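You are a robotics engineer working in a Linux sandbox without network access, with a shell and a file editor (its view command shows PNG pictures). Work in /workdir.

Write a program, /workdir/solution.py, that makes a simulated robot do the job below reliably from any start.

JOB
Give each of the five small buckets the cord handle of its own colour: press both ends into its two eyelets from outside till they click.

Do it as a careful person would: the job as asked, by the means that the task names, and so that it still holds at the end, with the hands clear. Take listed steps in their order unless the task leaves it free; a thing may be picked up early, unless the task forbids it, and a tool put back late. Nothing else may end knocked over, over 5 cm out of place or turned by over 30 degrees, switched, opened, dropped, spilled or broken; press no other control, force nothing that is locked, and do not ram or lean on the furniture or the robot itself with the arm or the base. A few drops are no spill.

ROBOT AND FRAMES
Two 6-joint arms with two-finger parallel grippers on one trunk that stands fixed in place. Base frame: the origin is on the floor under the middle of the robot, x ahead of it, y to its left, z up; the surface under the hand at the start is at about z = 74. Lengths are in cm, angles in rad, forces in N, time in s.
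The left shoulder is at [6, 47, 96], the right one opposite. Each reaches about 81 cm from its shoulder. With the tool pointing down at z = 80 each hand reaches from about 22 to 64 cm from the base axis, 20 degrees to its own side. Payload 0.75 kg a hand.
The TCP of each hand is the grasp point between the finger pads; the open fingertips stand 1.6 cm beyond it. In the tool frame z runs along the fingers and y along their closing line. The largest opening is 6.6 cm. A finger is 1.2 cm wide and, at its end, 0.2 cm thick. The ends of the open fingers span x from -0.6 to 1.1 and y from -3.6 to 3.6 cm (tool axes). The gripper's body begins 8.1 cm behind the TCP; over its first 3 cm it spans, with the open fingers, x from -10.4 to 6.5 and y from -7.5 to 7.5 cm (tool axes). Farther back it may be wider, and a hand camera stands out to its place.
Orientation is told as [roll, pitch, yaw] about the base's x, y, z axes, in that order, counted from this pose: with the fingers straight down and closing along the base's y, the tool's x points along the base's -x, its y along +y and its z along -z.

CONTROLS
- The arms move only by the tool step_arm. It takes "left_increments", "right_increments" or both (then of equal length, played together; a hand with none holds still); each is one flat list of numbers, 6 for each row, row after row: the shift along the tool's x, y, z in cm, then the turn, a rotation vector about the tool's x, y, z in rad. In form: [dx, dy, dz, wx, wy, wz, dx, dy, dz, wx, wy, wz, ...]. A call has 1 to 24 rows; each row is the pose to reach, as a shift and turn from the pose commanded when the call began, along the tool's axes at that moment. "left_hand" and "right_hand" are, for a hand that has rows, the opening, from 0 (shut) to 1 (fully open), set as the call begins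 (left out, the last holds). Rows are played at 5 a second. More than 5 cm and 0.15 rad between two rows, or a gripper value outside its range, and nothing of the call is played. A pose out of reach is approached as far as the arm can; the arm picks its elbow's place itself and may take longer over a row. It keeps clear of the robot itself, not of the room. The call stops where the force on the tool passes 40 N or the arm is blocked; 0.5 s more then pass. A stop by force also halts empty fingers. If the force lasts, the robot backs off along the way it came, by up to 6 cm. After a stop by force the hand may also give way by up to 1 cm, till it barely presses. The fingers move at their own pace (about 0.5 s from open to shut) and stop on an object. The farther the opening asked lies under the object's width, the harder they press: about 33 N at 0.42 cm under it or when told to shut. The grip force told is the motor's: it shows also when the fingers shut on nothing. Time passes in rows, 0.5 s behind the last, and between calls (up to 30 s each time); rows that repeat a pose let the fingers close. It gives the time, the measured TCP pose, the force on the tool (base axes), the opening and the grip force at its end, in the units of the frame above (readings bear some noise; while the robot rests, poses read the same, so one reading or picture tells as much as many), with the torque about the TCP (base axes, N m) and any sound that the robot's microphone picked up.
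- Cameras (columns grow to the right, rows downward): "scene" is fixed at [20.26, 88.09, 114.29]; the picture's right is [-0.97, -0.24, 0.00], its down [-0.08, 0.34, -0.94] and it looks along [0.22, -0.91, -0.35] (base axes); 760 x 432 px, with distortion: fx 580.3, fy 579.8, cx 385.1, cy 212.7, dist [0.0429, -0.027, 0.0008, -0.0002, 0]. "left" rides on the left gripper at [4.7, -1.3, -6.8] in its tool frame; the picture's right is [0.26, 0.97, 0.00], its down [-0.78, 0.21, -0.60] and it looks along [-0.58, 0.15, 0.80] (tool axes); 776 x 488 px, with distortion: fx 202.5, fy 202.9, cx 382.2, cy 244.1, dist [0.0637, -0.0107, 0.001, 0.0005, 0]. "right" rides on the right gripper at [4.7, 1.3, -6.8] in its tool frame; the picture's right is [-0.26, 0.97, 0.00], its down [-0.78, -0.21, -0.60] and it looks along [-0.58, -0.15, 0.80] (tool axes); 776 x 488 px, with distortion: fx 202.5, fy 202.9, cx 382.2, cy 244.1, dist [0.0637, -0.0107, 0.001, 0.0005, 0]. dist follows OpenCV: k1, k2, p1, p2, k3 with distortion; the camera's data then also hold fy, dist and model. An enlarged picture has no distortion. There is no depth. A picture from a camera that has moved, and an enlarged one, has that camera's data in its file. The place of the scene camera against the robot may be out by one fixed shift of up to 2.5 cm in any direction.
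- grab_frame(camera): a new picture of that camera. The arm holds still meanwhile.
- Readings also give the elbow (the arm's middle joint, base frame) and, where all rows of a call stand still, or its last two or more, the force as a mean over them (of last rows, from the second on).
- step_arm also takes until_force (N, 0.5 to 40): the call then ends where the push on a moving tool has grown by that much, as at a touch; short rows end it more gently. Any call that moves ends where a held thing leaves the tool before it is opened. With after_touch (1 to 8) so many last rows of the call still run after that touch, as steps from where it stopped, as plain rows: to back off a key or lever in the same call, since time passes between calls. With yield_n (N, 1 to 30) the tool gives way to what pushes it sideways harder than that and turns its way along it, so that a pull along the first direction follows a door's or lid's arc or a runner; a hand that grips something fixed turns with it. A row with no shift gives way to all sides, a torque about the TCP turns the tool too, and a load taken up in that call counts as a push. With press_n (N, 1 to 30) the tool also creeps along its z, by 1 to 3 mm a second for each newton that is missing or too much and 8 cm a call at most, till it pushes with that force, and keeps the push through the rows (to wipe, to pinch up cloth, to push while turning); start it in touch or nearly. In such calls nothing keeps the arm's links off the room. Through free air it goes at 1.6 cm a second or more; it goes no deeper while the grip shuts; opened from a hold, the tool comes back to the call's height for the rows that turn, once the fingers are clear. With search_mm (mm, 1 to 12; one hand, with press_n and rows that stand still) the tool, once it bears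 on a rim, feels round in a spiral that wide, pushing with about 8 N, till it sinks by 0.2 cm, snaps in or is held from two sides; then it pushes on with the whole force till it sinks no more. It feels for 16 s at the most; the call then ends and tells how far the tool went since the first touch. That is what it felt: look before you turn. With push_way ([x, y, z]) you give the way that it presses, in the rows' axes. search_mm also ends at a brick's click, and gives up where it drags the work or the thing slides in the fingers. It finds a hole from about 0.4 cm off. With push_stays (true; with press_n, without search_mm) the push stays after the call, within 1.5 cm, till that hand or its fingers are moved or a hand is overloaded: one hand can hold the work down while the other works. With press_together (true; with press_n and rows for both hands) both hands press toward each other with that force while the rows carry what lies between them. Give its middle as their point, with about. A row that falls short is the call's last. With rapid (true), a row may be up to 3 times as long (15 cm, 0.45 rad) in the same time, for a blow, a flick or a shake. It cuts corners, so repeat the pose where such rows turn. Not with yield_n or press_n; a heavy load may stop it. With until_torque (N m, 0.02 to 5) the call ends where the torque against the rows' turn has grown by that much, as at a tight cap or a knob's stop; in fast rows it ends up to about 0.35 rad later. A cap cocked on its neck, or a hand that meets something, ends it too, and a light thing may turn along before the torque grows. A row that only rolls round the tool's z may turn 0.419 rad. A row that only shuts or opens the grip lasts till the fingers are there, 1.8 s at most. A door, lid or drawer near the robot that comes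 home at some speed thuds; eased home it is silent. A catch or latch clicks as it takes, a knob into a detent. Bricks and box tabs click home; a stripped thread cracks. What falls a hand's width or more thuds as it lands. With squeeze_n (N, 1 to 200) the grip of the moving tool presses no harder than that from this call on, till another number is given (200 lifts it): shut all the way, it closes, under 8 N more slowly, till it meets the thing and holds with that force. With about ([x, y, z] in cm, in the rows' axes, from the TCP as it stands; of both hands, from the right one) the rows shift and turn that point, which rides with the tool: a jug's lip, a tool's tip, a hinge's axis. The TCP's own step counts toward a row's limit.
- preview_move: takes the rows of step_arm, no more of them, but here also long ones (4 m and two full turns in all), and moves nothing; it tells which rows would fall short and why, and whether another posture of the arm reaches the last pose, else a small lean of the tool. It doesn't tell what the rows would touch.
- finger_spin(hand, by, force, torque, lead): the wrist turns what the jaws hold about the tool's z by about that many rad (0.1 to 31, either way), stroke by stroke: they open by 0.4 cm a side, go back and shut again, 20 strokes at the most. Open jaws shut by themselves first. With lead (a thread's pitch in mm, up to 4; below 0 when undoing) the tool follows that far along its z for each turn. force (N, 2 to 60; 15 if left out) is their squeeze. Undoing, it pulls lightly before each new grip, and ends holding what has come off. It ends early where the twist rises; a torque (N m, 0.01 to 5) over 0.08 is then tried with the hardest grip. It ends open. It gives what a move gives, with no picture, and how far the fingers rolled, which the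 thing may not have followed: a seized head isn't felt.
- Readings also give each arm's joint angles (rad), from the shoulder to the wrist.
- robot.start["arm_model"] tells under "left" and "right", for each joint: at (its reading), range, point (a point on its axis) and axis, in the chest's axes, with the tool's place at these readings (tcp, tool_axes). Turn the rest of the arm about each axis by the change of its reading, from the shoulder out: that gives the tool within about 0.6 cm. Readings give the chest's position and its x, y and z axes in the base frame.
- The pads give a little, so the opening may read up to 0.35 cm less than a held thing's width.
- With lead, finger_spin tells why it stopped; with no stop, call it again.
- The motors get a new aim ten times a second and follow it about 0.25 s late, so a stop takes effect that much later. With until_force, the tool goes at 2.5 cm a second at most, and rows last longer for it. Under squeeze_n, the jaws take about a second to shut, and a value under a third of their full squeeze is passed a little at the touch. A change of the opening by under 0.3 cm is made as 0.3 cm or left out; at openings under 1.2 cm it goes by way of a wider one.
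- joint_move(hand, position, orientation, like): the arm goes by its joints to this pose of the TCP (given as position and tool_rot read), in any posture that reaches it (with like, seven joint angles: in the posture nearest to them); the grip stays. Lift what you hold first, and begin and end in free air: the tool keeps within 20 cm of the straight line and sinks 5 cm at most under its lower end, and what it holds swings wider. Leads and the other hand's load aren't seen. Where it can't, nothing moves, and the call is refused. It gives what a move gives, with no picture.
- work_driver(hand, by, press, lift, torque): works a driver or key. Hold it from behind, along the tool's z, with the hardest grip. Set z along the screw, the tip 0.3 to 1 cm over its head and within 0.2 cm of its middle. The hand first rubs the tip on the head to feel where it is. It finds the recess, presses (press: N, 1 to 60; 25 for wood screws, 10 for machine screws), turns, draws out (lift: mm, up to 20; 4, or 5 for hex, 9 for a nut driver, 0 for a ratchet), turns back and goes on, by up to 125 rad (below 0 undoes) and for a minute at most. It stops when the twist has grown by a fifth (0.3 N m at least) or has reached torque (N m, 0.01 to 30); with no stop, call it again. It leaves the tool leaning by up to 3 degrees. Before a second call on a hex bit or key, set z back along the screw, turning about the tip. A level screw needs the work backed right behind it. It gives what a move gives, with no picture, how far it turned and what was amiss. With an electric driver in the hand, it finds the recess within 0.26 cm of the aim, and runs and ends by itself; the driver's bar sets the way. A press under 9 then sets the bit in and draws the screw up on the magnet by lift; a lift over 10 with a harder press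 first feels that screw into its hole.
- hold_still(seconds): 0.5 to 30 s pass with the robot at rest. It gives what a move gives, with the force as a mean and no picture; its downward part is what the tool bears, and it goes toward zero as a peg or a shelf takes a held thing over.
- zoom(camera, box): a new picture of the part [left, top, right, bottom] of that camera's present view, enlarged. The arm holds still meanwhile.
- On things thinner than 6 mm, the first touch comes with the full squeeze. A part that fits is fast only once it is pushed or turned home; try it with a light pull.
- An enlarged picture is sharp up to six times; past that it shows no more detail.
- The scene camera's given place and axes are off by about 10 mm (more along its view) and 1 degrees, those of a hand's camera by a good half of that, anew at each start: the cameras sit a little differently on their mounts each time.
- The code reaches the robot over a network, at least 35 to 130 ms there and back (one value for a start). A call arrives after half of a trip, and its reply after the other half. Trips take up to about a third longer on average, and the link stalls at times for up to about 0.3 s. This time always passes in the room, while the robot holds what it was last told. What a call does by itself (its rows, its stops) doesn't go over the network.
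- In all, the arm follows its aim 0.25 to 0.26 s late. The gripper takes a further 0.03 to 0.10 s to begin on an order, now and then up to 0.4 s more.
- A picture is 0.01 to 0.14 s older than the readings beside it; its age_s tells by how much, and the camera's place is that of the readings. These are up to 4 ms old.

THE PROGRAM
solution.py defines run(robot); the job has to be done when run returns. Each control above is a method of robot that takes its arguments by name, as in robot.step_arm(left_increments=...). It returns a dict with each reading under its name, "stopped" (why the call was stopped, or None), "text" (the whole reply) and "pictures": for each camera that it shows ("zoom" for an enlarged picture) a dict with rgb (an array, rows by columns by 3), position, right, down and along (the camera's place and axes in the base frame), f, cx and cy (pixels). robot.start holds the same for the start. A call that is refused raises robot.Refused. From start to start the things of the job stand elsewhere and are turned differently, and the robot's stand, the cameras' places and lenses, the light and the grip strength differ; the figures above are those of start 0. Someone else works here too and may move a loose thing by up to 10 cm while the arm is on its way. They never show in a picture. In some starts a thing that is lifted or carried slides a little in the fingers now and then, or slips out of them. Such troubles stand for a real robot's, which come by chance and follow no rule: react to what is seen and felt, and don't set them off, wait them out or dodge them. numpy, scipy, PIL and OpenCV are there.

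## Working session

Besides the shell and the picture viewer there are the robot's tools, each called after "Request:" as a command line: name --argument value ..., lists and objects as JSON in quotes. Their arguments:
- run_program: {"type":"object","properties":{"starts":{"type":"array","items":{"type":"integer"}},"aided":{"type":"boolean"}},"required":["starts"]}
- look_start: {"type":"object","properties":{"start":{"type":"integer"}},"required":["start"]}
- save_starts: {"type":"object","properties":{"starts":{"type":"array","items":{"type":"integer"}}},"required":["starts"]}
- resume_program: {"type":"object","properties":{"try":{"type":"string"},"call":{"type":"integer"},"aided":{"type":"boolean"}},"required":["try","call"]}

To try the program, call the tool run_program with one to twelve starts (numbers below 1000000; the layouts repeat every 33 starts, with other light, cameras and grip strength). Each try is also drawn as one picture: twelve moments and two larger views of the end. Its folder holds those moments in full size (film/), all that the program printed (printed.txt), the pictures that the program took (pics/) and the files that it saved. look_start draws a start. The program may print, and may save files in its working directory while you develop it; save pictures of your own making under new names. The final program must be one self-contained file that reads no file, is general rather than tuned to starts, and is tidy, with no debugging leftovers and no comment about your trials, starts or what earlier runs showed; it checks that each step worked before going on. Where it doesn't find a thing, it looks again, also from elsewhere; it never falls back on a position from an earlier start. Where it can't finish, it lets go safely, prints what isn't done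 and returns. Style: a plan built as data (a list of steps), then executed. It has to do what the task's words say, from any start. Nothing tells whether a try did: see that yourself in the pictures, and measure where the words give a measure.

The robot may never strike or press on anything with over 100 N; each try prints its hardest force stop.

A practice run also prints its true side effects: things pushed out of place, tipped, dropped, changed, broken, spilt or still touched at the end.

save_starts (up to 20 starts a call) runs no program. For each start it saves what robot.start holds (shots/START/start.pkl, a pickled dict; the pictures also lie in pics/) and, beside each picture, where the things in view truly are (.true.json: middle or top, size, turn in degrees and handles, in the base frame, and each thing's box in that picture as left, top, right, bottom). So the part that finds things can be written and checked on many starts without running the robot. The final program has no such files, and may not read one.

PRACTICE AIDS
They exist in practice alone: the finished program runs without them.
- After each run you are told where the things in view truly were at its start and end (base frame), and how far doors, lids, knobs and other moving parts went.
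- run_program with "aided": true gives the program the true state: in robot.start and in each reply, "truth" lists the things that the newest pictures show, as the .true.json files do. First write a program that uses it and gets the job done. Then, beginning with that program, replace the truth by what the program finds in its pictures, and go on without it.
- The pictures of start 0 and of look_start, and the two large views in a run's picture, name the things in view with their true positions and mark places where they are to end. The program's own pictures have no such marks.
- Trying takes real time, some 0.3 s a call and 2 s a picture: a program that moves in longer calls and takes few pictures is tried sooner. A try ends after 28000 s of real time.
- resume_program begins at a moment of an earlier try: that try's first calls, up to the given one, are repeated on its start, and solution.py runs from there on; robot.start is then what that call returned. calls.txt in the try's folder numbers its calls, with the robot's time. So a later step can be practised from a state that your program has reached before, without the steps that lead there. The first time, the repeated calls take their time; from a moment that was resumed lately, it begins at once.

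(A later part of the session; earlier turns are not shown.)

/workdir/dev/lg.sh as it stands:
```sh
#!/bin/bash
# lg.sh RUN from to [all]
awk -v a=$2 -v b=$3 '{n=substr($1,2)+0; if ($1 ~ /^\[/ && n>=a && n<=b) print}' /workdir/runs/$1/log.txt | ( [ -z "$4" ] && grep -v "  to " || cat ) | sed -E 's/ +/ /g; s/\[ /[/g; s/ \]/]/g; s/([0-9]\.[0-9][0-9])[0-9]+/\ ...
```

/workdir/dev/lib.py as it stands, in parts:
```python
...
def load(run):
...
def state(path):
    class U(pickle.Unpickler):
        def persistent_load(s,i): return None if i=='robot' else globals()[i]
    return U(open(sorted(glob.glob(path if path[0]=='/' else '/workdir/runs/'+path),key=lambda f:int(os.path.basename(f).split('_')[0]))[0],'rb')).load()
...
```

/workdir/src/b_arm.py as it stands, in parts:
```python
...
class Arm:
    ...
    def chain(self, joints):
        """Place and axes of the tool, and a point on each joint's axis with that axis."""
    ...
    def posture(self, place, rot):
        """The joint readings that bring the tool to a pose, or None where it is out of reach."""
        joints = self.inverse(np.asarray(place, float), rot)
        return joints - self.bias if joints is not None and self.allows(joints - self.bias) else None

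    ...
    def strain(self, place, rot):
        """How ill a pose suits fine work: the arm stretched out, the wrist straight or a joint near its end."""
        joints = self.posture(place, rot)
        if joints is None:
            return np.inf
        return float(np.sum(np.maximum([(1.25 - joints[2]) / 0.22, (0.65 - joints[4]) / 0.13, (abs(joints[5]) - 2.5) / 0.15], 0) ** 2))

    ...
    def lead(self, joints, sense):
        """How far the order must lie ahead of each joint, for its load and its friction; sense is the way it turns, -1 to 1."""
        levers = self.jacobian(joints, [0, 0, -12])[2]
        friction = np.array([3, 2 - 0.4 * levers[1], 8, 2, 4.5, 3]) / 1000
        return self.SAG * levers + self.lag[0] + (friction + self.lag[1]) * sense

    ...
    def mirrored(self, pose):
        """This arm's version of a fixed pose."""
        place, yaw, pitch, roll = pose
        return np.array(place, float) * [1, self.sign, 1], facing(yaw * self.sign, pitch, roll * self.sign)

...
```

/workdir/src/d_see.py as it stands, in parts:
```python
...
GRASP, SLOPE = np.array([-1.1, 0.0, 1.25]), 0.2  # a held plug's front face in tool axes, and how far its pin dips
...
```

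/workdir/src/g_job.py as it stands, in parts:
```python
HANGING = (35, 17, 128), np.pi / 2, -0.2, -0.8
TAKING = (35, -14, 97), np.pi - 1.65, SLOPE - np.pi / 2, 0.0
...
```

```bash
cd /workdir && dev/lg.sh 046_start234 378 416 1; echo ......; dev/lg.sh 046_start234 571 640 1 | head -90
```

```text
[378] rim [0.25 -0.75 0.44] [0.00 0.01 1.] 0.94 1.0
[378] sight black [32.75 -0.75 84.99] [0.00 0.01 1.] eye 0.94 1.69
[378] ready? [32.75 -0.75 84.55] 1.69 0.00 6.0
[378] STATE black_take_both_ends cpu 122 t 561.0
[379] to left [30.6 10. 98.] err [-0.03 0.16 0.02] F [-0.3 -0.3 -2.5] w 6.59
[381] to left [35.8 -4.2 99.] err [0.47 0.31 -0.36] F [-0.1 0.3 1.1] w 6.59
[381] to right [35. -17. 128.] err [0. -0.08 0.06] F [-2.9 -3.5 -4.3] w 1.13
[386] swing 0.00
[387] plug 0.8 1 [35.03 -14.53 97.50] [0.02 0.02 -0.99] in hand [1.37 0.47 10.64] [-0.98 -0.03 0.18]
[388] to left [35.3 -10.1 99.9] err [0.03 0.11 -0.17] F [-4.4 4. 0.2] w 3.38
[389] plug 0.77 1 [35.11 -13.88 97.62] [0.02 -0.01 -1.] in hand [-1.18 0.00 4.24] [-0.97 -0.00 0.23]
[390] to left [35.2 -12.8 99.2] err [0.23 0.03 -0.3] F [-2.5 4.2 1.5] w 3.38
[391] plug 0.78 1 [35.16 -13.57 97.79] [0.00 -0.04 -0.99] in hand [-0.92 0.19 0.99] [-0.97 0.01 0.23]
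[392] TROUBLE black take_both_ends Trouble'a move was cut short: stopped in row 5 left hand: the arm was blocked; the commanded pose is now the measured one'
[392] STATE black_recover cpu 124 t 583.1
[394] to left [30. 42. 102.] err [-0.23 -0.07 0.13] F [2.7 -0.7 0.9] w 6.59
[395] to right [35. -38. 125.] err [-0.16 -0.36 0.16] F [2.2 0.3 2.6] w 1.13
[396] to left [40. 35.5 104.8] err [0.22 0.03 0.2] F [-2. 1.1 -0.7] w 6.59
[398] to left [42. 13.5 104.8] err [-0.25 0.16 -0.56] F [-2.6 3.2 -1.9] w 6.59
[400] to left [34. 11.5 104.8] err [0.06 0.01 -0.31] F [-2.9 4. -2.3] w 6.59
[402] to left [34. 41.5 104.8] err [0.06 -0.29 -0.08] F [4.4 0.1 1.4] w 6.59
[403] STATE black_make_room cpu 128 t 598.1
[403] STATE black_pick_cord cpu 128 t 598.1
[403] STATE black_bring_bucket cpu 128 t 598.1
[403] ready? [33.03 -0.54 84.55] 1.69 0.00 6.0
[403] STATE black_take_both_ends cpu 128 t 598.1
[404] to left [35.8 -4.2 99.] err [0.19 0.02 -0.28] F [-2.6 3.1 0.1] w 6.59
[404] to right [35. -17. 128.] err [0.11 0.18 0.11] F [-0.5 -2.7 -3.8] w 1.13
[409] swing 0.0
[410] plug 0.79 1 [35.20 -14.38 97.46] [0.03 0.03 -0.99] in hand [0.76 0.00 10.16] [-0.98 -0.03 0.16]
[411] to left [35.5 -10. 99.9] err [0.02 0.15 -0.36] F [-4.1 4.1 1.3] w 3.38
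[412] plug 0.78 1 [35.23 -13.58 97.53] [0.03 0.00 -0.99] in hand [-1.05 0.02 4.10] [-0.97 -0.00 0.23]
[413] to left [35.3 -12.6 99.1] err [-0.01 0.14 -0.34] F [-3.3 4.2 -0.3] w 3.38
[414] plug 0.73 1 [35.29 -13.33 97.67] [0.03 -0.03 -0.99] in hand [-0.89 -0.08 1.13] [-0.96 -0.00 0.24]
[415] TROUBLE black take_both_ends Trouble'a move was cut short: stopped in row 5 left hand: the arm was blocked; the commanded pose is now the measured one'
[415] STATE black_recover cpu 132 t 622.2
......
[571] rim [0.72 0.74 -0.13] [-0.00 0.00 1.] 1.0 1.0
[571] sight purple [35.22 0.74 84.41] [-0.00 0.00 1.] eye 0.89 -1.4
[571] ready? [35.22 0.74 84.55] -1.39 0.0 6.0
[571] STATE purple_take_both_ends cpu 173 t 858.4
[572] to right [33.3 -9.6 98.] err [0.1 -0.01 0.3] F [0.8 -0.2 -2.5] w 6.55
[574] to right [35.8 4.2 99.] err [0.11 -0.04 -0.23] F [0.2 0.5 0.8] w 6.55
[574] to left [35. 17. 128.] err [-0.02 -0.27 -0.15] F [-1.5 3.7 -4.4] w 1.13
[579] swing 0.0
[580] plug 0.81 1 [35.76 12.35 95.42] [0.03 -0.02 -0.99] in hand [-1.37 0.56 8.62] [-0.98 0.03 0.18]
[581] to right [36.1 8. 97.8] err [-0.01 0.03 -0.12] F [-2.6 -4.2 0.7] w 3.36
[582] plug 0.83 1 [35.76 12.31 95.39] [0.05 -0.07 -0.99] in hand [-1.30 0.03 4.73] [-0.99 0.02 0.14]
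[583] to right [35.8 11.4 97.1] err [-0.03 0.03 -0.1] F [-3.6 -4.5 1.3] w 3.36
[584] plug 0.79 1 [35.78 12.04 95.65] [0.05 -0.01 -0.99] in hand [-1.07 0.05 0.93] [-0.96 0.00 0.25]
[585] to right nudge err [-0.03 0.07 0.1] F [-0.3 -0.1 -0.2] trim [-0. -1. 2. -1. -2. 5.]
[586] plug 0.83 1 [35.82 11.96 95.77] [0.05 0.00 -0.99] in hand [-1.12 0.05 0.99] [-0.96 -0.00 0.26]
[587] shut 1.11 26.1
[588] held right [-1.15 0.00 0.97] [-0.96 -0.00 0.27] 0.67 fault 0.42
[589] to left [33. 8.5 106.] err [0.14 0.02 -0.17] F [0.3 -1.4 1.4] w 1.13
[589] to right [33. -8.5 106.] err [-0.02 -0.02 0.19] F [3.4 4.3 2.6] w 1.11
[590] held left [-1.00 -0.01 1.45] [-1. 0. -0.02] 0.61 fault 1.23
[591] held right [-1.2 -0.00 1.03] [-0.96 -0.00 0.26] 0.6 fault 0.4
[592] to left [33. 8.5 106.] err [0. -0.02 -0.23] F [1.5 -2. 0.1] w 1.13
[592] to right [33. -8.5 106.] err [0.01 -0.14 0.25] F [-0.7 0.2 0.8] w 1.11
[593] to left [35.1 -13. 99.8] err [0.8 0.27 -0.46] F [-3.2 2.9 0.5] w 1.13
[593] to right [35. -17. 128.] err [-0.25 -0.28 0.37] F [0.3 0. -2.9] w 1.11
[595] to left [35.8 -4.2 99.] err [0.42 -0.03 -0.06] F [4.4 -2.8 -2.1] w 6.59
[596] to left [35.8 -4.2 99.] err [0.22 0.07 -0.12] F [2.8 -2.2 -0.9] w 6.59
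[596] to right [35. -17. 128.] err [-0.1 -0.08 0.15] F [-1.1 -1.6 -3.6] w 1.11
[601] swing 0.00
[602] plug 0.79 1 [34.89 -13.96 97.95] [0.08 0.05 -0.99] in hand [0.99 0.30 9.88] [-0.98 -0.08 0.13]
[603] to left [35.1 -9.7 100.5] err [0.17 0.04 -0.1] F [-3.3 3.7 1.1] w 3.4
[604] plug 0.83 1 [34.91 -13.67 98.00] [0.09 0.04 -0.99] in hand [-1.23 0.15 4.56] [-0.97 -0.01 0.21]
[605] to left [34.9 -12.7 99.6] err [0.11 -0.07 -0.21] F [-2.3 4.3 0.5] w 3.4
[606] plug 0.76 1 [34.92 -13.36 98.13] [0.08 -0. -0.99] in hand [-1.09 0.10 0.89] [-0.96 -0.00 0.24]
[607] to left nudge err [0.26 0.04 -0.05] F [2.3 -2.3 -0.8] trim [2. -1. 2. 2. 4. -2.]
[608] plug 0.78 1 [34.91 -13.43 98.05] [0.07 0.02 -0.99] in hand [-1.07 0.26 1.29] [-0.97 0.00 0.22]
[609] TROUBLE purple take_both_ends Trouble'a move was cut short: stopped in row 4 left hand: the arm was blocked; the commanded pose is now the measured one'
[609] STATE purple_recover cpu 180 t 913.6
[612] to left [30. 42. 102.] err [-0.44 -0.2 0.23] F [3.3 -0.2 0.3] w 6.59
[613] to right [35. -38. 125.] err [-0.04 -0.23 0.13] F [2.6 0.5 3.6] w 1.11
[614] to left [40. 35.5 104.8] err [-0.24 0.22 0.02] F [-2.8 1. -1.] w 6.59
[616] to left [42. 13.5 104.8] err [0.2 0.32 -0.37] F [-3. 3.1 -1.3] w 6.59
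[618] to left [34. 11.5 104.8] err [0.38 0.07 -0.21] F [-3.4 3.5 -2.3] w 6.59
[620] to left [34. 41.5 104.8] err [0.16 -0.34 -0.02] F [4. -1.4 1.4] w 6.59
[621] STATE purple_make_room cpu 183 t 930.0
[621] STATE purple_pick_cord cpu 183 t 930.0
[621] STATE purple_bring_bucket cpu 183 t 930.0
[621] ready? [35.53 1.00 84.55] -1.39 0.0 6.0
[621] STATE purple_take_both_ends cpu 183 t 930.0
[622] to left [35.8 -4.2 99.] err [0.36 0.45 -0.23] F [-4.3 4. 0.5] w 6.59
[622] to right [35. -17. 128.] err [0.06 -0.05 -0.02] F [-0.7 -2.7 -3.8] w 1.13
[627] swing 0.0
[628] plug 0.79 1 [34.78 -14.16 97.74] [0.08 0.09 -0.99] in hand [1.07 0.78 10.24] [-0.99 -0.07 0.10]
[629] to left [35. -10. 100.5] err [0.54 0.24 -0.44] F [-4.5 5.2 1.1] w 3.4
[630] plug 0.76 1 [34.84 -13.72 97.84] [0.08 0.08 -0.99] in hand [-0.81 0.48 4.51] [-0.97 -0.00 0.21]
[631] to left [34.8 -12.8 99.5] err [0.39 0.2 -0.55] F [-3.1 4.5 -0.2] w 3.4
[632] plug 0.79 1 [34.79 -13.58 97.92] [0.04 0.02 -0.99] in hand [-0.67 0.37 1.23] [-0.96 0.02 0.26]
[633] to left nudge err [0.24 0.17 -0.21] F [-1.5 0.7 0.1] trim [3. -0. -2. 3. 2. -3.]
[634] plug 0.8 1 [34.84 -13.47 97.98] [0.06 0.01 -0.99] in hand [-0.81 0.17 1.14] [-0.96 0.00 0.27]
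[635] to left nudge err [0.22 0.07 0.12] F [-0.5 1. -1.1] trim [5. 1. -1. 3. 3. -2.]
[636] plug 0.73 1 [34.83 -13.38 97.99] [0.06 -0.00 -0.99] in hand [-1.19 0.24 1.17] [-0.95 -0. 0.28]
[637] shut 1.11 26.2
[638] held left [-1.27 -0.01 1.00] [-0.92 0.09 -0.37] 0.67 fault 3.23
[639] TROUBLE purple take_both_ends Trouble'the fingers did not get the plug properly'
[639] STATE purple_recover cpu 187 t 957.6
```

```bash
cd /workdir && sed -n '388,394p;412,417p;606,611p' runs/046_start234/calls.txt | cut -c1-400; python3 - <<'E'
import pickle,numpy as np
L=pickle.load(open('runs/046_start234/log.pkl','rb'))['log']
for i in (389,391,414,606,608):
    print(i+1,L[i]['text'][:900]); print()
E
grep -c "was blocked" runs/04[2-6]*/printed.txt runs/04[0-6]*/log.txt | grep -v ":0"
```

```text
388 578.2 s step_arm
389 578.3 s zoom
390 580.5 s step_arm
391 580.5 s zoom
392 583.1 s step_arm
393 584.2 s hold_still
394 588.6 s step_arm
412 616.8 s zoom
413 619.3 s step_arm
414 619.4 s zoom
415 622.2 s step_arm
416 623.3 s hold_still
417 627.7 s step_arm
606 909.1 s zoom
607 911.0 s step_arm
608 911.1 s zoom
609 913.6 s step_arm
610 914.7 s hold_still
611 916.3 s step_arm
390 time_s: 580.5
left_position: [38.6, -11.67, 101.34]
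left_tool_rot: [0.124, 1.477, 1.705]
left_contact_force: [-2.5, 4.2, 1.5]
left_torque: [-0.01, -0.02, -0.05]
left_grip_width: 3.38
left_gripper_force: 0.1
left_joint angles: [0.874, 0.67, 0.0, 1.335, 1.937, 0.74, 1.028]
left_elbow: [20.91, 29.1, 115.78]
right_position: [34.94, -17.41, 128.04]
right_tool_rot: [0.791, 0.15, -1.459]
right_contact_force: [-1.0, -2.8, -1.2]
right_torque: [0.05, -0.07, 0.04]
right_grip_width: 1.13
right_gripper_force: 25.9
right_joint angles: [1.044, -0.052, 0.0, 1.077, -0.534, 1.497, 2.429]
right_elbow: [8.21, -43.2, 126.32]
left joints allow a turn about the tool's z of: [4.014, -1.92]
chest position: [-0.0, -0.0, 96.01]
chest axes: [[1.0, 0.0, 0.0], [0.0, 1.0, 0.0], [0.0, 0.0, 1.0]]

392 time_s: 583.1
left_position: [38.51, -11.5, 101.54]
left_tool_rot: [0.22, 1.485, 1.786]
left_contact_force: [0.0, -0.4, -0.2]
left_torque: [0.02, 0.0, 0.05]
left_grip_width: 3.38
left_gripper_force: 0.0
left_joint angles: [0.869, 0.672, 0.0, 1.332, 1.929, 0.764, 1.04]
left_elbow: [21.1, 29.19, 115.81]
right_position: [34.94, -17.39, 128.04]
right_tool_rot: [0.791, 0.15, -1.459]
right_contact_force: [-0.5, 1.1, 0.0]
right_torque: [-0.03, 0.04, 0.03]
right_grip_width: 1.13
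right_gripper_force: 25.8
right_joint angles: [1.044, -0.052, 0.0, 1.075, -0.534, 1.497, 2.429]
right_elbow: [8.21, -43.2, 126.32]
left joints allow a turn about the tool's z of: [4.014, -1.92]
chest position: [-0.0, -0.0, 96.01]
chest axes: [[1.0, 0.0, 0.0], [0.0, 1.0, 0.0], [0.0, 0.0, 1.0]]
stops so far: 1
stopped in row 5 (left hand): the arm was blocked; the commanded pose is now the measured one

415 time_s: 622.2
left_position: [38.4, -11.36, 101.22]
left_tool_rot: [0.202, 1.45, 1.775]
left_contact_force: [0.0, 0.0, 0.3]
left_torque: [-0.03, 0.04, 0.02]
left_grip_width: 3.38
left_gripper_force: 0.1
left_joint angles: [0.871, 0.66, 0.0, 1.342, 1.888, 0.738, 1.077]
left_elbow: [20.89, 29.29, 116.08]
right_position: [35.09, -17.15, 127.95]
right_tool_rot: [0.782, 0.145, -1.457]
right_contact_force: [-0.2, -0.5, 0.2]
right_torque: [-0.01, 0.02, -0.01]
right_grip_width: 1.13
right_gripper_force: 25.7
right_joint angles: [1.042, -0.037, 0.0, 1.056, -0.527, 1.51, 2.419]
right_elbow: [8.41, -42.8, 126.18]
left joints allow a turn about the tool's z of: [4.014, -1.92]
chest position: [-0.0, -0.0, 96.01]
chest axes: [[1.0, 0.0, 0.0], [0.0, 1.0, 0.0], [0.0, 0.0, 1.0]]
stops so far: 2
stopped in row 5 (left hand): the arm was blocked; the commanded pose is now the measured one

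607 time_s: 911.0
left_position: [38.1, -11.48, 101.89]
left_tool_rot: [-0.218, 1.414, 1.341]
left_contact_force: [2.3, -2.3, -0.8]
left_torque: [0.01, 0.0, -0.06]
left_grip_width: 3.4
left_gripper_force: 0.0
left_joint angles: [0.876, 0.642, 0.0, 1.323, 1.799, 0.716, 1.108]
left_elbow: [20.6, 29.5, 116.51]
right_position: [34.89, -17.47, 128.02]
right_tool_rot: [0.796, 0.15, -1.456]
right_contact_force: [-0.8, -0.8, -0.9]
right_torque: [0.0, -0.06, -0.01]
right_grip_width: 1.11
right_gripper_force: 26.1
right_joint angles: [1.045, -0.059, 0.0, 1.086, -0.536, 1.492, 2.429]
right_elbow: [8.1, -43.41, 126.3]
left joints allow a turn about the tool's z of: [4.189, -1.92]
chest position: [-0.0, -0.0, 96.01]
chest axes: [[1.0, 0.0, 0.0], [0.0, 1.0, 0.0], [0.0, 0.0, 1.0]]
stops so far: 2

609 time_s: 913.6
left_position: [38.06, -11.48, 101.81]
left_tool_rot: [-0.175, 1.412, 1.384]
left_contact_force: [-1.2, 2.1, 0.2]
left_mean force: [0.68, -1.03, -0.1]
left_torque: [-0.03, 0.02, 0.05]
left_grip_width: 1.13
left_gripper_force: 26.2
left_joint angles: [0.876, 0.642, 0.0, 1.323, 1.794, 0.716, 1.119]
left_elbow: [20.51, 29.47, 116.52]
right_position: [34.89, -17.44, 127.99]
right_tool_rot: [0.794, 0.15, -1.456]
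right_contact_force: [-0.5, -0.5, 0.7]
right_mean force: [-0.84, -1.23, -1.17]
right_torque: [-0.03, 0.02, -0.03]
right_grip_width: 1.11
right_gripper_force: 26.1
right_joint angles: [1.045, -0.059, 0.0, 1.084, -0.536, 1.492, 2.429]
right_elbow: [8.1, -43.41, 126.3]
left joints allow a turn about the tool's z of: [4.189, -1.92]
chest position: [-0.0, -0.0, 96.01]
chest axes: [[1.0, 0.0, 0.0], [0.0, 1.0, 0.0], [0.0, 0.0, 1.0]]
stops so far: 3
stopped in row 4 (left hand):

runs/044_start201/printed.txt:1
runs/046_start234/printed.txt:3
runs/042_start168/log.txt:5
runs/044_start201/log.txt:1
runs/046_start234/log.txt:3
```

```bash
cd /workdir/dev && cat lib.py | head -40; cat > t60.py <<'E'
import pickle,numpy as np,glob,sys
from scipy.spatial.transform import Rotation as R
FD=np.diag([-1.,1,-1])
def told(r,s): return np.array(r[s+'_position'],float),R.from_euler('xyz',r[s+'_tool_rot']).as_matrix()@FD
for run in sys.argv[1:]:
    D=pickle.load(open(f'../runs/{run}/log.pkl','rb'));L=D['log']
    aim={s:told(D['start'],s) for s in('left','right')}
    out=[]
    known=False
    for i,e in enumerate(L):
        if e['call']!='step_arm': continue
        for s in aim:
            k=s+'_increments'
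            if k in e['args']:
                row=np.array(e['args'][k]).reshape(-1,6)[-1];p,r=aim[s]
                aim[s]=p+r@row[:3],r@R.from_rotvec(row[3:]).as_matrix()
                p,r=told(e,s);g=np.linalg.norm(aim[s][0]-p);a=R.from_matrix(r.T@aim[s][1]).magnitude()
                out.append((g,a,i+1,s,bool(e['stopped']),known,len(e['args'][k])//6,(aim[s][0]-p).round(2)))
        if e['stopped']:
            known=True
            for s in aim: aim[s]=told(e,s)
    print(run)
    for o in sorted(out,key=lambda o:-o[0])[:10]+[o for o in out if o[4]]: print('  %.2f %.3f'%o[:2],*o[2:])
E
python3 t60.py 046_start234 042_start168 044_start201 046_start222
```

```text
import pickle,glob,json,os,sys
src=''.join(open(f).read() for f in sorted(glob.glob('/workdir/src/*.py')))
exec(compile(src,'SRC','exec'))
np.set_printoptions(suppress=True,linewidth=200,precision=3)
def note(*a): pass
class FR:
    def __init__(s,start): s.start=start
def load(run):
    run=run if run.startswith('/') else '/workdir/runs/'+run
    d=pickle.load(open(run+'/log.pkl','rb'))
    fs=[f for f in sorted(glob.glob(run+'/pics/*.png'),key=lambda f:int(os.path.basename(f).split('_')[0]))]
    es=[e for e in d['log'] if 'pic' in e]
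    fs=fs[len(fs)-len(es):]
    last=d['start']
    for i,e in enumerate(d['log']):
        e['i']=i+1+d.get('base',0)
        if 'left_position' in e: last=e
        if 'pic' in e: e['file']=fs[e['npic']]; e['read']=last
    d['pics']=es
    return d
def rgb(e): return cv2.imread(e['file'])[...,::-1].copy()
def plot(series,name='/workdir/dev/m.jpg',n=3,w=420,h=300):
    ims=[]
    for title,sets in series:
        im=np.full((h,w,3),255,np.uint8)
        X=np.concatenate([np.array(s[0],float) for s in sets]);Y=np.concatenate([np.array(s[1],float) for s in sets])
        x0,x1,y0,y1=X.min(),X.max()+1e-9,Y.min(),Y.max()+1e-9
        f=lambda x,y:(int(10+(x-x0)/(x1-x0)*(w-20)),int(h-10-(y-y0)/(y1-y0)*(h-40)))
        cv2.line(im,f(x0,0),f(x1,0),(200,200,200));cv2.line(im,f(0,y0),f(0,y1),(200,200,200))
        for k,s in enumerate(sets):
            for x,y in zip(*s): cv2.circle(im,f(x,y),2,[(0,0,255),(0,150,0),(255,0,0),(0,150,255),(200,0,200),(0,0,0)][k%6],-1)
        cv2.putText(im,f'{title} x[{x0:.3g},{x1:.3g}] y[{y0:.3g},{y1:.3g}]',(3,15),0,.45,(0,0,0))
        cv2.rectangle(im,(0,0),(w-1,h-1),(0,0,0)); ims.append(im)
    while len(ims)%n: ims.append(ims[0]*0)
    cv2.imwrite(name,np.vstack([np.hstack(ims[i:i+n]) for i in range(0,len(ims),n)]))
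def tile(ims,n=2,w=776,h=None,name='/workdir/dev/m.jpg',labels=None):
    h=h or int(w*488/776); out=[]
    for k,im in enumerate(ims):
        if im.ndim==2: im=np.dstack([im]*3)
        s=min(w/im.shape[1],h/im.shape[0]); im=cv2.resize(im.astype(np.uint8),None,fx=s,fy=s,interpolation=cv2.INTER_AREA)[:h,:w]
046_start234
  3.53 0.068 282 left False False 3 [-2.22 -2.38  1.36]
  3.50 0.070 283 left False False 3 [-2.13 -2.38  1.42]
  3.33 0.068 212 left False False 3 [-1.83 -2.39  1.42]
  3.26 0.067 281 left False False 3 [-1.97 -2.24  1.31]
  3.11 0.063 211 left False False 3 [-1.7  -2.23  1.35]
  3.06 0.059 311 left False False 3 [-1.89 -2.02  1.3 ]
  2.95 0.061 280 left False False 3 [-1.76 -2.02  1.22]
  2.94 0.060 314 left False False 8 [-1.86 -1.92  1.22]
  2.88 0.058 210 left False False 3 [-1.54 -2.1   1.24]
  2.83 0.042 1067 right False True 8 [-1.92  1.94  0.76]
  1.35 0.026 392 left True False 5 [-0.04  0.06  1.35]
  0.53 0.012 415 left True True 5 [0.11 0.06 0.51]
  0.37 0.006 609 left True True 4 [0.08 0.11 0.34]
042_start168
  2.50 0.053 372 right False True 8 [-1.22  1.86  1.15]
  2.45 0.059 561 right False True 3 [-1.04  1.93  1.08]
  2.43 0.039 561 left False True 3 [-1.17 -1.98  0.79]
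  2.30 0.050 895 right False True 8 [-1.05  1.77  1.02]
  2.28 0.043 953 right False True 6 [0.17 0.36 2.24]
  2.26 0.050 337 right False True 3 [-1.    1.69  1.12]
  2.23 0.054 560 right False True 3 [-0.94  1.75  0.99]
  2.22 0.043 369 right False True 3 [-1.26  1.6   0.91]
  2.20 0.041 1096 right False True 6 [0.12 0.37 2.17]
  2.19 0.049 871 right False True 3 [-0.89  1.68  1.07]
  1.56 0.029 77 left True False 5 [0.03 0.04 1.56]
  0.28 0.008 97 left True True 5 [0.19 0.03 0.21]
  0.55 0.015 126 left True True 5 [ 0.13 -0.03  0.53]
  0.33 0.005 156 left True True 4 [0.07 0.05 0.32]
  0.37 0.010 447 left True True 5 [0.08 0.06 0.36]
044_start201
  2.33 0.038 470 left False True 8 [-1.31 -1.81  0.66]
  2.26 0.038 447 left False True 3 [-1.16 -1.8   0.73]
  2.26 0.047 324 right False True 8 [-1.36  1.54  0.94]
  2.24 0.042 746 right False True 8 [-1.15  1.49  1.22]
  2.23 0.039 676 right False True 6 [-0.05  0.04  2.23]
  2.16 0.037 768 right False True 6 [-0.03  0.08  2.16]
  2.16 0.041 147 left False False 6 [ 0.23 -0.44  2.1 ]
  2.13 0.036 595 left False True 3 [-1.02 -1.72  0.73]
  2.12 0.053 470 right False True 8 [-0.8   1.5   1.26]
  2.12 0.043 189 left False False 5 [ 0.32 -0.27  2.08]
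  1.63 0.031 203 left True False 5 [0.13 0.16 1.62]
046_start222
  3.03 0.046 466 right False False 8 [-1.87  2.19  0.94]
  2.92 0.056 293 right False False 8 [-1.52  2.1   1.33]
  2.84 0.049 597 left False False 8 [-1.67 -2.05  1.05]
  2.83 0.049 167 right False False 8 [-1.79  1.93  1.04]
  2.77 0.051 271 right False False 3 [-1.6   1.96  1.11]
  2.70 0.044 679 left False False 7 [ 0.39 -0.24  2.66]
  2.70 0.050 753 left False False 7 [ 0.24 -0.35  2.66]
  2.69 0.042 462 right False False 3 [-1.85  1.87  0.58]
  2.63 0.048 290 right False False 3 [-1.62  1.78  1.06]
  2.62 0.042 463 right False False 3 [-1.79  1.8   0.64]
```

```bash
cd /workdir/dev && cat ../src/f_plan.py | sed -n 1,200p; sed -n 40,80p lib.py; cat ed.py
```

```text
TRUNK_FRONT, TRUNK_TOP = 17.3, 90.0
WORK_ROLL = 0.25


def crowding(gap, wanted=2.0, least=0.4):
    return np.inf if gap < least else 2 * max(0.0, wanted - gap) ** 2


def cheapest(options):
    """The option whose first item, its cost, is lowest; None if none is possible."""
    return min((option for option in options if np.isfinite(option[0])), key=lambda option: option[0], default=None)


def gaps(scene, points, but=None):
    """How far points keep from the buckets and from what stands behind them."""
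    x, y, z = np.moveaxis(points, -1, 0)
    gap = np.interp(y, *scene.far) - x + 0.25 * (z - TABLE_Z)
    for bucket in scene.standing(but):
        gap = np.minimum(gap, np.maximum(np.hypot(x - bucket.place[0], y - bucket.place[1]) - RIM_RADIUS, z - RIM_Z - RIM_ROLL))
        for side in (-7.5, 7.5) if bucket.seated else ():
            plug = bucket.place + side * heading(bucket.angle)
            gap = np.minimum(gap, np.maximum(np.hypot(x - plug[0], y - plug[1]) - 1.2, z - RIM_Z))
    return gap


def hand_gap(scene, arm, place, rot, hand=OPEN_HAND, but=None):
    """The room round a hand, which also has to keep off the robot's trunk and out of the other arm's corner."""
    points = place + hand @ rot.T
    trunk = np.maximum(points[:, 0] - TRUNK_FRONT, points[:, 2] - TRUNK_TOP)
    return min(gaps(scene, points, but).min(), trunk.min(), (arm.sign * points[:, 1]).min() + 32)


def plan_grasp(scene, bucket, end, arm):
    """The best way for a hand to take a cord end from above: cost, pitch, roll."""
    options = []
    for pitch, roll in product((SLOPE, 0.1, 0.3), (0, -0.15, 0.15, -0.3, 0.3, -0.42, 0.42)):
        place, rot = plug_grasp(*end, pitch, roll)
        cost = arm.strain(place, rot) + 0.1 * sum(arm.strain([*place[:2], level], rot) for level in np.linspace(CLEAR_Z, place[2] + 5, 3))
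        cost += crowding(hand_gap(scene, arm, place, rot, but=bucket if bucket.seated else None))
        options.append((cost + 10 * abs(pitch - SLOPE) + 25 * roll ** 2, pitch, roll))
    return cheapest(options)


def plan_pick(scene, bucket):
    """The best end of a bucket's cord to take: cost, arm, end, pitch, roll."""
    if bucket.place is None:
        return None
    options, ends = [], bucket.ends
    if bucket.seated:
        place, axes = bucket.eyelet(heading(bucket.angle))
        ends = [(place, axes * [-1, -1, 1])]
    strange = np.vstack([other.cord for other in scene.buckets if other is not bucket])
    for end, arm in product(ends, scene.rig.arms):
        local = (strange - end[0]) @ end[1] + [1.0, 0, 0]
        clutter = min(12.0, 0.2 * np.sum((np.abs(local) < [1.3, 1.9, 3.0]).all(1)))
        handover = np.clip(arm.sign * bucket.place[1], 0, 8)
        failures = sum(np.linalg.norm(place - end[0]) < 2.5 for place in bucket.tried)
        grasp = plan_grasp(scene, bucket, end, arm)
        if grasp:
            options.append((grasp[0] + clutter + handover + 10 * failures, arm, end, *grasp[1:]))
    return cheapest(options)


def plan_hanging_grasp(scene, arm, place, axes, toward):
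    """The best way for a hand that comes along a direction to take a hanging plug: cost, tool axes."""
    options = []
    for spin, slope in product((0, -0.4, 0.4, -0.8, 0.8), (SLOPE, 0.1, 0.3)):
        rot = axes_along(-axes[:, 0], toward) @ turn([spin, 0, 0]) @ turn([0, -slope, 0])
        pose = place - rot @ GRASP, rot
        cost = arm.strain(*pose) + crowding(hand_gap(scene, arm, *pose), 3.0, 1.0)
        if np.isfinite(cost) and np.abs(arm.posture(*pose) - arm.joints).max() < 2.0:
            options.append((cost + 8 * abs(spin) + 40 * abs(slope - SLOPE), rot))
    return cheapest(options)


def plug_grasp(place, axes, pitch, roll):
    """The tool's pose for holding a plug that has its front face at a place."""
    rot = facing(bearing(axes[:, 0]), pitch + np.arcsin(axes[2, 0]), roll)
    return place - rot @ GRASP, rot


def standing_costs(scene, bucket, places):
    """How ill each place suits a bucket: near an edge, near other buckets, or on cords."""
    room = gaps(scene, places, bucket) - RIM_RADIUS
    edge = np.minimum.reduce([places[:, 0] - scene.near, places[:, 1] - scene.sides[0], scene.sides[1] - places[:, 1]]) - FOOT_RADIUS
    costs = np.where((room < 0.8) | (edge < 1.5), np.inf, 2 * np.maximum(2 - room, 0) ** 2 + 0.3 * np.maximum(5 - edge, 0) ** 2)
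    for other in scene.buckets:
        if len(other.cord):
            under = np.clip((FOOT_RADIUS + 2 - cdist(places[:, :2], other.cord[:, :2])) / 1.5, 0, 1)
            costs += np.minimum(0.15 * under.sum(1), 6)
        for place, axes in other.ends:
            costs += 15 * np.clip(FOOT_RADIUS + 2.6 - np.linalg.norm((places - place + 0.7 * axes[:, 0])[:, :2], axis=1), 0, 2)
    return costs


def pick_costs(scene):
    """How hard it is to get at all the cords that still lie on the table."""
    plans = [plan_pick(scene, bucket) for bucket in scene.buckets if bucket.ends]
    return sum(min(plan[0], 60) if plan else 60 for plan in plans)


def plan_rest_spot(scene, bucket):
    """A place for a bucket near its home, but out of the way of the cords still to be taken: cost, place."""
    was = bucket.place, bucket.angle
    home, bucket.angle = bucket.home or was
    places = home + plan_grid((-18, -16), (4.1, 16.1), 2.0, 0).reshape(-1, 3)
    costs = standing_costs(scene, bucket, places) + np.linalg.norm(places - home, axis=1)
    for side in (-9, 9) if bucket.seated else ():
        costs += 2 * np.maximum(2.5 - gaps(scene, places + side * heading(bucket.angle) - 3 * UP, bucket), 0) ** 2
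    bucket.place = home + [100, 0, 0]
    best, least = (np.inf,), pick_costs(scene)
    for index in np.argsort(costs)[:60]:
        if costs[index] + least < best[0]:
            bucket.place = places[index]
            best = cheapest([best, (costs[index] + pick_costs(scene), places[index])])
    bucket.place, bucket.angle = was
    return cheapest([best])


def press_cost(scene, bucket, centre, angle, roll):
    """How ill a bucket's place and turn suit the two hands at its eyelets."""
    cost = 0.0
    for arm in scene.rig.arms:
        outward = arm.sign * heading(angle % np.pi)
        place, rot = plug_grasp(centre + EYE_OUT * outward - EYE_DROP * UP, axes_along(-outward), SLOPE, roll)
        cost += arm.strain(place, rot) + max(abs(outward[0]) - 0.5, 0) ** 2 * 150
        cost += 12 * (arm.sign * roll < 0) * max(abs(arm.peep[1]) - abs(arm.other.peep[1]) - 0.3, 0)
        if np.isfinite(cost):
            loop = place + np.array([3.5 * outward, 6 * outward]) - UP
            cost += crowding(min(hand_gap(scene, arm, place + 2 * outward, rot, but=bucket), gaps(scene, loop, bucket).min()))
    return cost


def stands_ready(scene, bucket):
    """Whether a bucket has been brought and still stands fit for pressing."""
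    if bucket.allowance: note("ready?", bucket.place, bucket.angle, press_cost(scene, bucket, bucket.place, bucket.angle, bucket.roll), bucket.allowance)
    return bool(bucket.allowance) and bucket.place[0] > scene.near + FOOT_RADIUS and (
        press_cost(scene, bucket, bucket.place, bucket.angle, bucket.roll) < bucket.allowance)


def plan_work_spot(scene, bucket, rolls=(-WORK_ROLL, WORK_ROLL)):
    """Where both hands can best get at a bucket's eyelets: cost, place, angle, roll of the hands."""
    places = plan_grid((scene.near + 6, -21), (55, 21.1), 1.0, RIM_Z).reshape(-1, 3)
    costs = standing_costs(scene, bucket, places) + 0.004 * places[:, 1] ** 2
    best = (np.inf,)
    for index in np.argsort(costs):
        for skew, roll in product((0, -0.3, 0.3), rolls):
            cost, pose = costs[index] + 15 * skew ** 2, (places[index], np.pi / 2 + skew, roll)
            if cost < best[0]:
                best = cheapest([best, (cost + press_cost(scene, bucket, *pose), *pose)]) or best
    return cheapest([best])


def plan_way(scene, bucket, goal, swing):
    """A bucket's way between the others, by one corner: cost, and the places and turns at the corner and the end."""
    corners = plan_grid((scene.near + 5, scene.sides[0] + 6), (58, scene.sides[1] - 6), 2.0, RIM_Z).reshape(-1, 1, 3)
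    corners = np.vstack([corners, [[(bucket.place + goal) / 2]]])
    parts = np.linspace(0, 1, 21)[1:, None]
    path = np.hstack([bucket.place + parts * (corners - bucket.place), corners + parts * (goal - corners)])
    length = np.linalg.norm(corners - bucket.place, axis=2) + np.linalg.norm(corners - goal, axis=2)
    room = gaps(scene, path, bucket) - RIM_RADIUS
    least = min(0.5, gaps(scene, bucket.place, bucket) - RIM_RADIUS - 0.1)
    costs = np.where(room.min(1) < least, np.inf, 0.05 * length[:, 0] + 3 * (np.maximum(2.5 - room, 0) ** 2).mean(1))
    options = []
    for share in (0.5, 0.0, 1.0):
        angles = bucket.angle + swing * np.r_[share * parts[:, 0], share + (1 - share) * parts[:, 0]]
        lobes = 7.5 * np.array([heading(angle) for angle in angles])
        plugs = np.minimum(gaps(scene, path + lobes, bucket), gaps(scene, path - lobes, bucket))
        total = costs + 3 * bool(bucket.seated) * (np.maximum(2.5 - plugs, 0) ** 2).mean(1)
        options.append((total.min(), [(corners[total.argmin(), 0], share * swing), (goal, swing)]))
    return options


def wall_grasp(centre, angle, side, pitch):
    """The tool's pose for holding a bucket by its wall."""
    return centre + 5.8 * heading(angle) - 0.7 * UP, facing(angle + side * np.pi / 2, pitch, side * 0.12)


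def plan_carry(scene, bucket, arms, goal, swings):
    """The best way to carry a bucket to a place, turning it by one of some angles: cost, arm, grasp, way."""
    best = (np.inf,)
    for swing, (base, way), arm in ((s, way, arm) for s in swings for way in plan_way(scene, bucket, goal, s) for arm in arms):
        for offset, side, pitch in product((0.7, 1.1, 1.57, 2.05, 2.45, -0.7, -1.1, -1.57, -2.05, -2.45), (-1, 1), (0.0, 0.25, 0.5)):
            cost, rolls = base + swings[swing] + 2 * abs(pitch - 0.25), []
            for (centre, turned), hand in zip([(bucket.place, 0.0)] + way, (OPEN_HAND, SHUT_HAND, OPEN_HAND)):
                if cost >= best[0]:
                    break
                place, rot = wall_grasp(centre, bucket.angle + offset + turned, side, pitch)
                cost += 0.6 * arm.strain(place, rot) + 0.2 * arm.strain([*place[:2], CLEAR_Z], rot)
                if cost < best[0]:
                    cost += crowding(hand_gap(scene, arm, place, rot, hand, bucket))
                    rolls.append(arm.sign * (arm.posture(place, rot) @ [-1, 0, 0, 0, 0, 1]) - turned)
            if cost < best[0] and np.ptp(rolls) < np.pi:
                best = cost, arm, (offset, side, pitch), way
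    return cheapest([best])
        s=min(w/im.shape[1],h/im.shape[0]); im=cv2.resize(im.astype(np.uint8),None,fx=s,fy=s,interpolation=cv2.INTER_AREA)[:h,:w]
        o=np.zeros((h,w,3),np.uint8); o[:im.shape[0],:im.shape[1]]=im[...,::-1]
        if labels: cv2.putText(o,str(labels[k]),(4,14),0,0.45,(0,0,0),3); cv2.putText(o,str(labels[k]),(4,14),0,0.45,(255,255,255),1)
        out.append(o)
    while len(out)%n: out.append(out[0]*0)
    cv2.imwrite(name,np.vstack([np.hstack(out[i:i+n]) for i in range(0,len(out),n)]),[1,92])
def toolpose(e,side):
    r=e['read'] if 'read' in e else e
    return np.array(r[side+'_position']),Rotation.from_euler('xyz',r[side+'_tool_rot']).as_matrix()@FINGERS_DOWN
def mount0(e,side):
    t,R=toolpose(e,side); p=e['pic']
    return R.T@(p['position']-t), turn(turn_of(R.T@np.array([p['right'],p['down'],p['along']]).T))
def dots(im,uv,c=(0,255,255),r=1):
    for u in np.asarray(uv).reshape(-1,2):
        if np.isfinite(u).all() and abs(u).max()<5000: cv2.circle(im,tuple(u.round().astype(int)),r,c,-1)
def truth0(n,name='cord end'):
    T={}
    for c in ('scene','left','right'):
        for t in json.load(open(f'/workdir/shots/{n%33}/pics/000_{c}.true.json'))['things']:
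            if t['name']==name: T[tuple(t['centre'])]=t
    return list(T.values())
class Replay:
    def __init__(s,run,n):
        s.d=load(run); s.start=dict(s.d['start'],pictures={c:dict(json.load(open(f'/workdir/runs/{run}/pics/000_{c}.json')),rgb=cv2.imread(f'/workdir/runs/{run}/pics/000_{c}.png')[...,::-1]) for c in ('left','right')}); s.i=0
    def __getattr__(s,name):
        def call(**k):
            e=s.d['log'][s.i]; s.i+=1; assert e['call']==name,(s.i,name,e['call'])
            if 'pic' in e: e=dict(e,pictures={'zoom' if name=='zoom' else k['camera']:dict(e['pic'],rgb=rgb(e))})
            return e
        return call
def state(path):
    class U(pickle.Unpickler):
        def persistent_load(s,i): return None if i=='robot' else globals()[i]
    return U(open(sorted(glob.glob(path if path[0]=='/' else '/workdir/runs/'+path),key=lambda f:int(os.path.basename(f).split('_')[0]))[0],'rb')).load()
def checkpoint(*a): pass
def viewof(rig,e):
    rig.reading=e['read']; a=getattr(rig,e['args']['camera']); return a.view(dict(e['pic'],rgb=rgb(e))),a
def track(run):
    """per step_arm call and arm: dict(i, side, order, q0, q, F, rows)"""
    d=load(run); sc=state(run+'/*.state'); rig=sc.rig; rig.reading=d['start']; out=[]
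    aim={a:a.chain(a.joints+[0,-.012,0,0,0,0])[:2] for a in rig.arms}; q={a:a.joints for a in rig.arms}
def sub(f,a,b,new):
    s=open(f).read(); i=s.index(a); j=s.index(b,i) if b else len(s); open(f,'w').write(s[:i]+new+s[j:])
def rep(f,a,b):
    s=open(f).read(); assert s.count(a)==1,(a,s.count(a)); open(f,'w').write(s.replace(a,b))
A,B,C,D,E,F,G=['/workdir/src/'+n+'.py' for n in 'a_head b_arm c_view d_see e_survey f_plan g_job'.split()]
```

```bash
cd /workdir/dev && cat > t61.py <<'E'
from lib import *
for run in ('046_start234','042_start168','046_start222'):
    sc=state(run+'/*_purple_take_both_ends.state'); rig=sc.rig
    print(run)
    for arm in rig.arms:
        for dx,dy in ((0,0),(0,3),(0,5),(-2,3),(-3,4)):
            p,r=arm.mirrored(TAKING); p=p+[dx,arm.sign*dy,0]-r@GRASP
            q=arm.posture(p,r); gap=np.linalg.norm(arm.chain(q+arm.lead(q,0))[0]-arm.chain(q)[0])
            p2=p-10*r[:,2]
            o=arm.other; ph,rh=o.mirrored(HANGING); ph=ph+[dx,arm.sign*dy,0]; qh=o.posture(ph,rh)
            print(arm.side,dx,dy,'taker q',q.round(2),'strain %.2f %.2f gap %.2f'%(arm.strain(p,r),arm.strain(p2,r),gap),'| holder',qh.round(2),'%.2f gap %.2f'%(o.strain(ph,rh),np.linalg.norm(o.chain(qh+o.lead(qh,0))[0]-o.chain(qh)[0])))
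E
OMP_NUM_THREADS=1 python3 t61.py
```

```text
046_start234
left 0 0 taker q [0.88 0.68 1.33 1.93 0.74 1.06] strain 0.00 0.00 gap 1.94 | holder [ 1.04 -0.06  1.09 -0.53  1.49  2.42] 0.56 gap 0.80
left 0 3 taker q [0.84 0.61 1.47 1.97 0.79 0.98] strain 0.00 0.00 gap 1.80 | holder [ 1.09  0.04  0.96 -0.56  1.53  2.45] 1.68 gap 0.87
left 0 5 taker q [0.82 0.56 1.55 1.99 0.82 0.94] strain 0.00 0.00 gap 1.71 | holder [ 1.12  0.12  0.87 -0.57  1.57  2.45] 3.05 gap 0.92
left -2 3 taker q [0.88 0.57 1.54 2.03 0.77 0.92] strain 0.00 0.00 gap 1.74 | holder [ 1.14  0.01  1.01 -0.59  1.55  2.49] 1.22 gap 0.84
left -3 4 taker q [0.88 0.53 1.61 2.06 0.77 0.88] strain 0.00 0.00 gap 1.67 | holder [ 1.19  0.03  0.98 -0.61  1.58  2.52] 1.50 gap 0.85
right 0 0 taker q [0.92 0.69 1.32 1.79 0.75 1.13] strain 0.00 0.00 gap 1.51 | holder [ 1.01 -0.07  1.1  -0.39  1.48  2.35] 0.48 gap 0.97
right 0 3 taker q [0.88 0.62 1.46 1.83 0.8  1.05] strain 0.00 0.00 gap 1.40 | holder [ 1.05  0.03  0.98 -0.41  1.52  2.37] 1.55 gap 1.05
right 0 5 taker q [0.85 0.57 1.54 1.84 0.83 1.01] strain 0.00 0.00 gap 1.33 | holder [ 1.08  0.1   0.88 -0.43  1.55  2.38] 2.87 gap 1.11
right -2 3 taker q [0.91 0.58 1.53 1.88 0.78 1.  ] strain 0.00 0.00 gap 1.36 | holder [ 1.11 -0.    1.02 -0.44  1.54  2.42] 1.11 gap 1.00
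right -3 4 taker q [0.92 0.54 1.6  1.92 0.79 0.95] strain 0.00 0.00 gap 1.31 | holder [ 1.15  0.02  0.99 -0.47  1.56  2.44] 1.37 gap 1.01
042_start168
left 0 0 taker q [0.87 0.67 1.34 1.93 0.73 1.05] strain 0.00 0.00 gap 2.24 | holder [ 1.04 -0.06  1.09 -0.53  1.49  2.42] 0.55 gap 0.96
left 0 3 taker q [0.84 0.6  1.47 1.98 0.78 0.97] strain 0.00 0.00 gap 2.09 | holder [ 1.09  0.04  0.96 -0.56  1.53  2.44] 1.68 gap 1.04
left 0 5 taker q [0.81 0.56 1.56 1.99 0.81 0.93] strain 0.00 0.00 gap 2.00 | holder [ 1.11  0.12  0.87 -0.57  1.57  2.44] 3.05 gap 1.09
left -2 3 taker q [0.87 0.56 1.54 2.03 0.76 0.92] strain 0.00 0.00 gap 2.03 | holder [ 1.14  0.01  1.01 -0.59  1.55  2.48] 1.22 gap 0.99
left -3 4 taker q [0.87 0.53 1.61 2.07 0.77 0.87] strain 0.00 0.00 gap 1.95 | holder [ 1.18  0.03  0.98 -0.61  1.58  2.51] 1.49 gap 0.99
right 0 0 taker q [0.91 0.69 1.32 1.79 0.75 1.12] strain 0.00 0.00 gap 2.03 | holder [ 1.   -0.07  1.1  -0.38  1.48  2.34] 0.46 gap 1.18
right 0 3 taker q [0.88 0.62 1.46 1.83 0.8  1.04] strain 0.00 0.00 gap 1.90 | holder [ 1.05  0.02  0.98 -0.41  1.51  2.37] 1.51 gap 1.27
right 0 5 taker q [0.85 0.57 1.54 1.84 0.83 1.  ] strain 0.00 0.00 gap 1.82 | holder [ 1.07  0.1   0.88 -0.42  1.55  2.37] 2.82 gap 1.34
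right -2 3 taker q [0.91 0.58 1.53 1.88 0.78 0.99] strain 0.00 0.00 gap 1.86 | holder [ 1.1  -0.01  1.02 -0.44  1.53  2.41] 1.07 gap 1.21
right -3 4 taker q [0.91 0.54 1.6  1.92 0.79 0.94] strain 0.00 0.00 gap 1.79 | holder [ 1.14  0.01  1.   -0.46  1.56  2.44] 1.33 gap 1.21
046_start222
left 0 0 taker q [0.93 0.69 1.32 1.8  0.7  1.1 ] strain 0.00 0.00 gap 1.65 | holder [ 1.04 -0.06  1.08 -0.53  1.48  2.37] 0.61 gap 0.83
left 0 3 taker q [0.89 0.62 1.45 1.84 0.74 1.02] strain 0.00 0.00 gap 1.53 | holder [ 1.08  0.04  0.96 -0.55  1.52  2.39] 1.79 gap 0.90
left 0 5 taker q [0.86 0.57 1.54 1.86 0.78 0.98] strain 0.00 0.00 gap 1.45 | holder [ 1.11  0.12  0.86 -0.57  1.56  2.4 ] 3.19 gap 0.95
left -2 3 taker q [0.92 0.58 1.52 1.9  0.73 0.96] strain 0.00 0.00 gap 1.49 | holder [ 1.14  0.01  1.   -0.58  1.54  2.44] 1.31 gap 0.86
left -3 4 taker q [0.93 0.54 1.59 1.93 0.73 0.92] strain 0.00 0.00 gap 1.43 | holder [ 1.18  0.03  0.97 -0.61  1.57  2.46] 1.59 gap 0.87
right 0 0 taker q [0.91 0.69 1.32 1.79 0.74 1.08] strain 0.00 0.00 gap 1.61 | holder [ 1.05 -0.06  1.08 -0.52  1.44  2.39] 0.60 gap 0.86
right 0 3 taker q [0.87 0.62 1.45 1.83 0.79 1.  ] strain 0.00 0.00 gap 1.49 | holder [ 1.1   0.04  0.96 -0.54  1.48  2.41] 1.75 gap 0.93
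right 0 5 taker q [0.85 0.58 1.53 1.85 0.82 0.96] strain 0.00 0.00 gap 1.42 | holder [ 1.12  0.12  0.86 -0.56  1.51  2.42] 3.15 gap 0.98
right -2 3 taker q [0.91 0.58 1.52 1.89 0.77 0.95] strain 0.00 0.00 gap 1.45 | holder [ 1.15  0.01  1.   -0.57  1.5   2.46] 1.28 gap 0.89
right -3 4 taker q [0.91 0.54 1.59 1.92 0.78 0.9 ] strain 0.00 0.00 gap 1.39 | holder [ 1.19  0.03  0.98 -0.6   1.52  2.48] 1.56 gap 0.90
```

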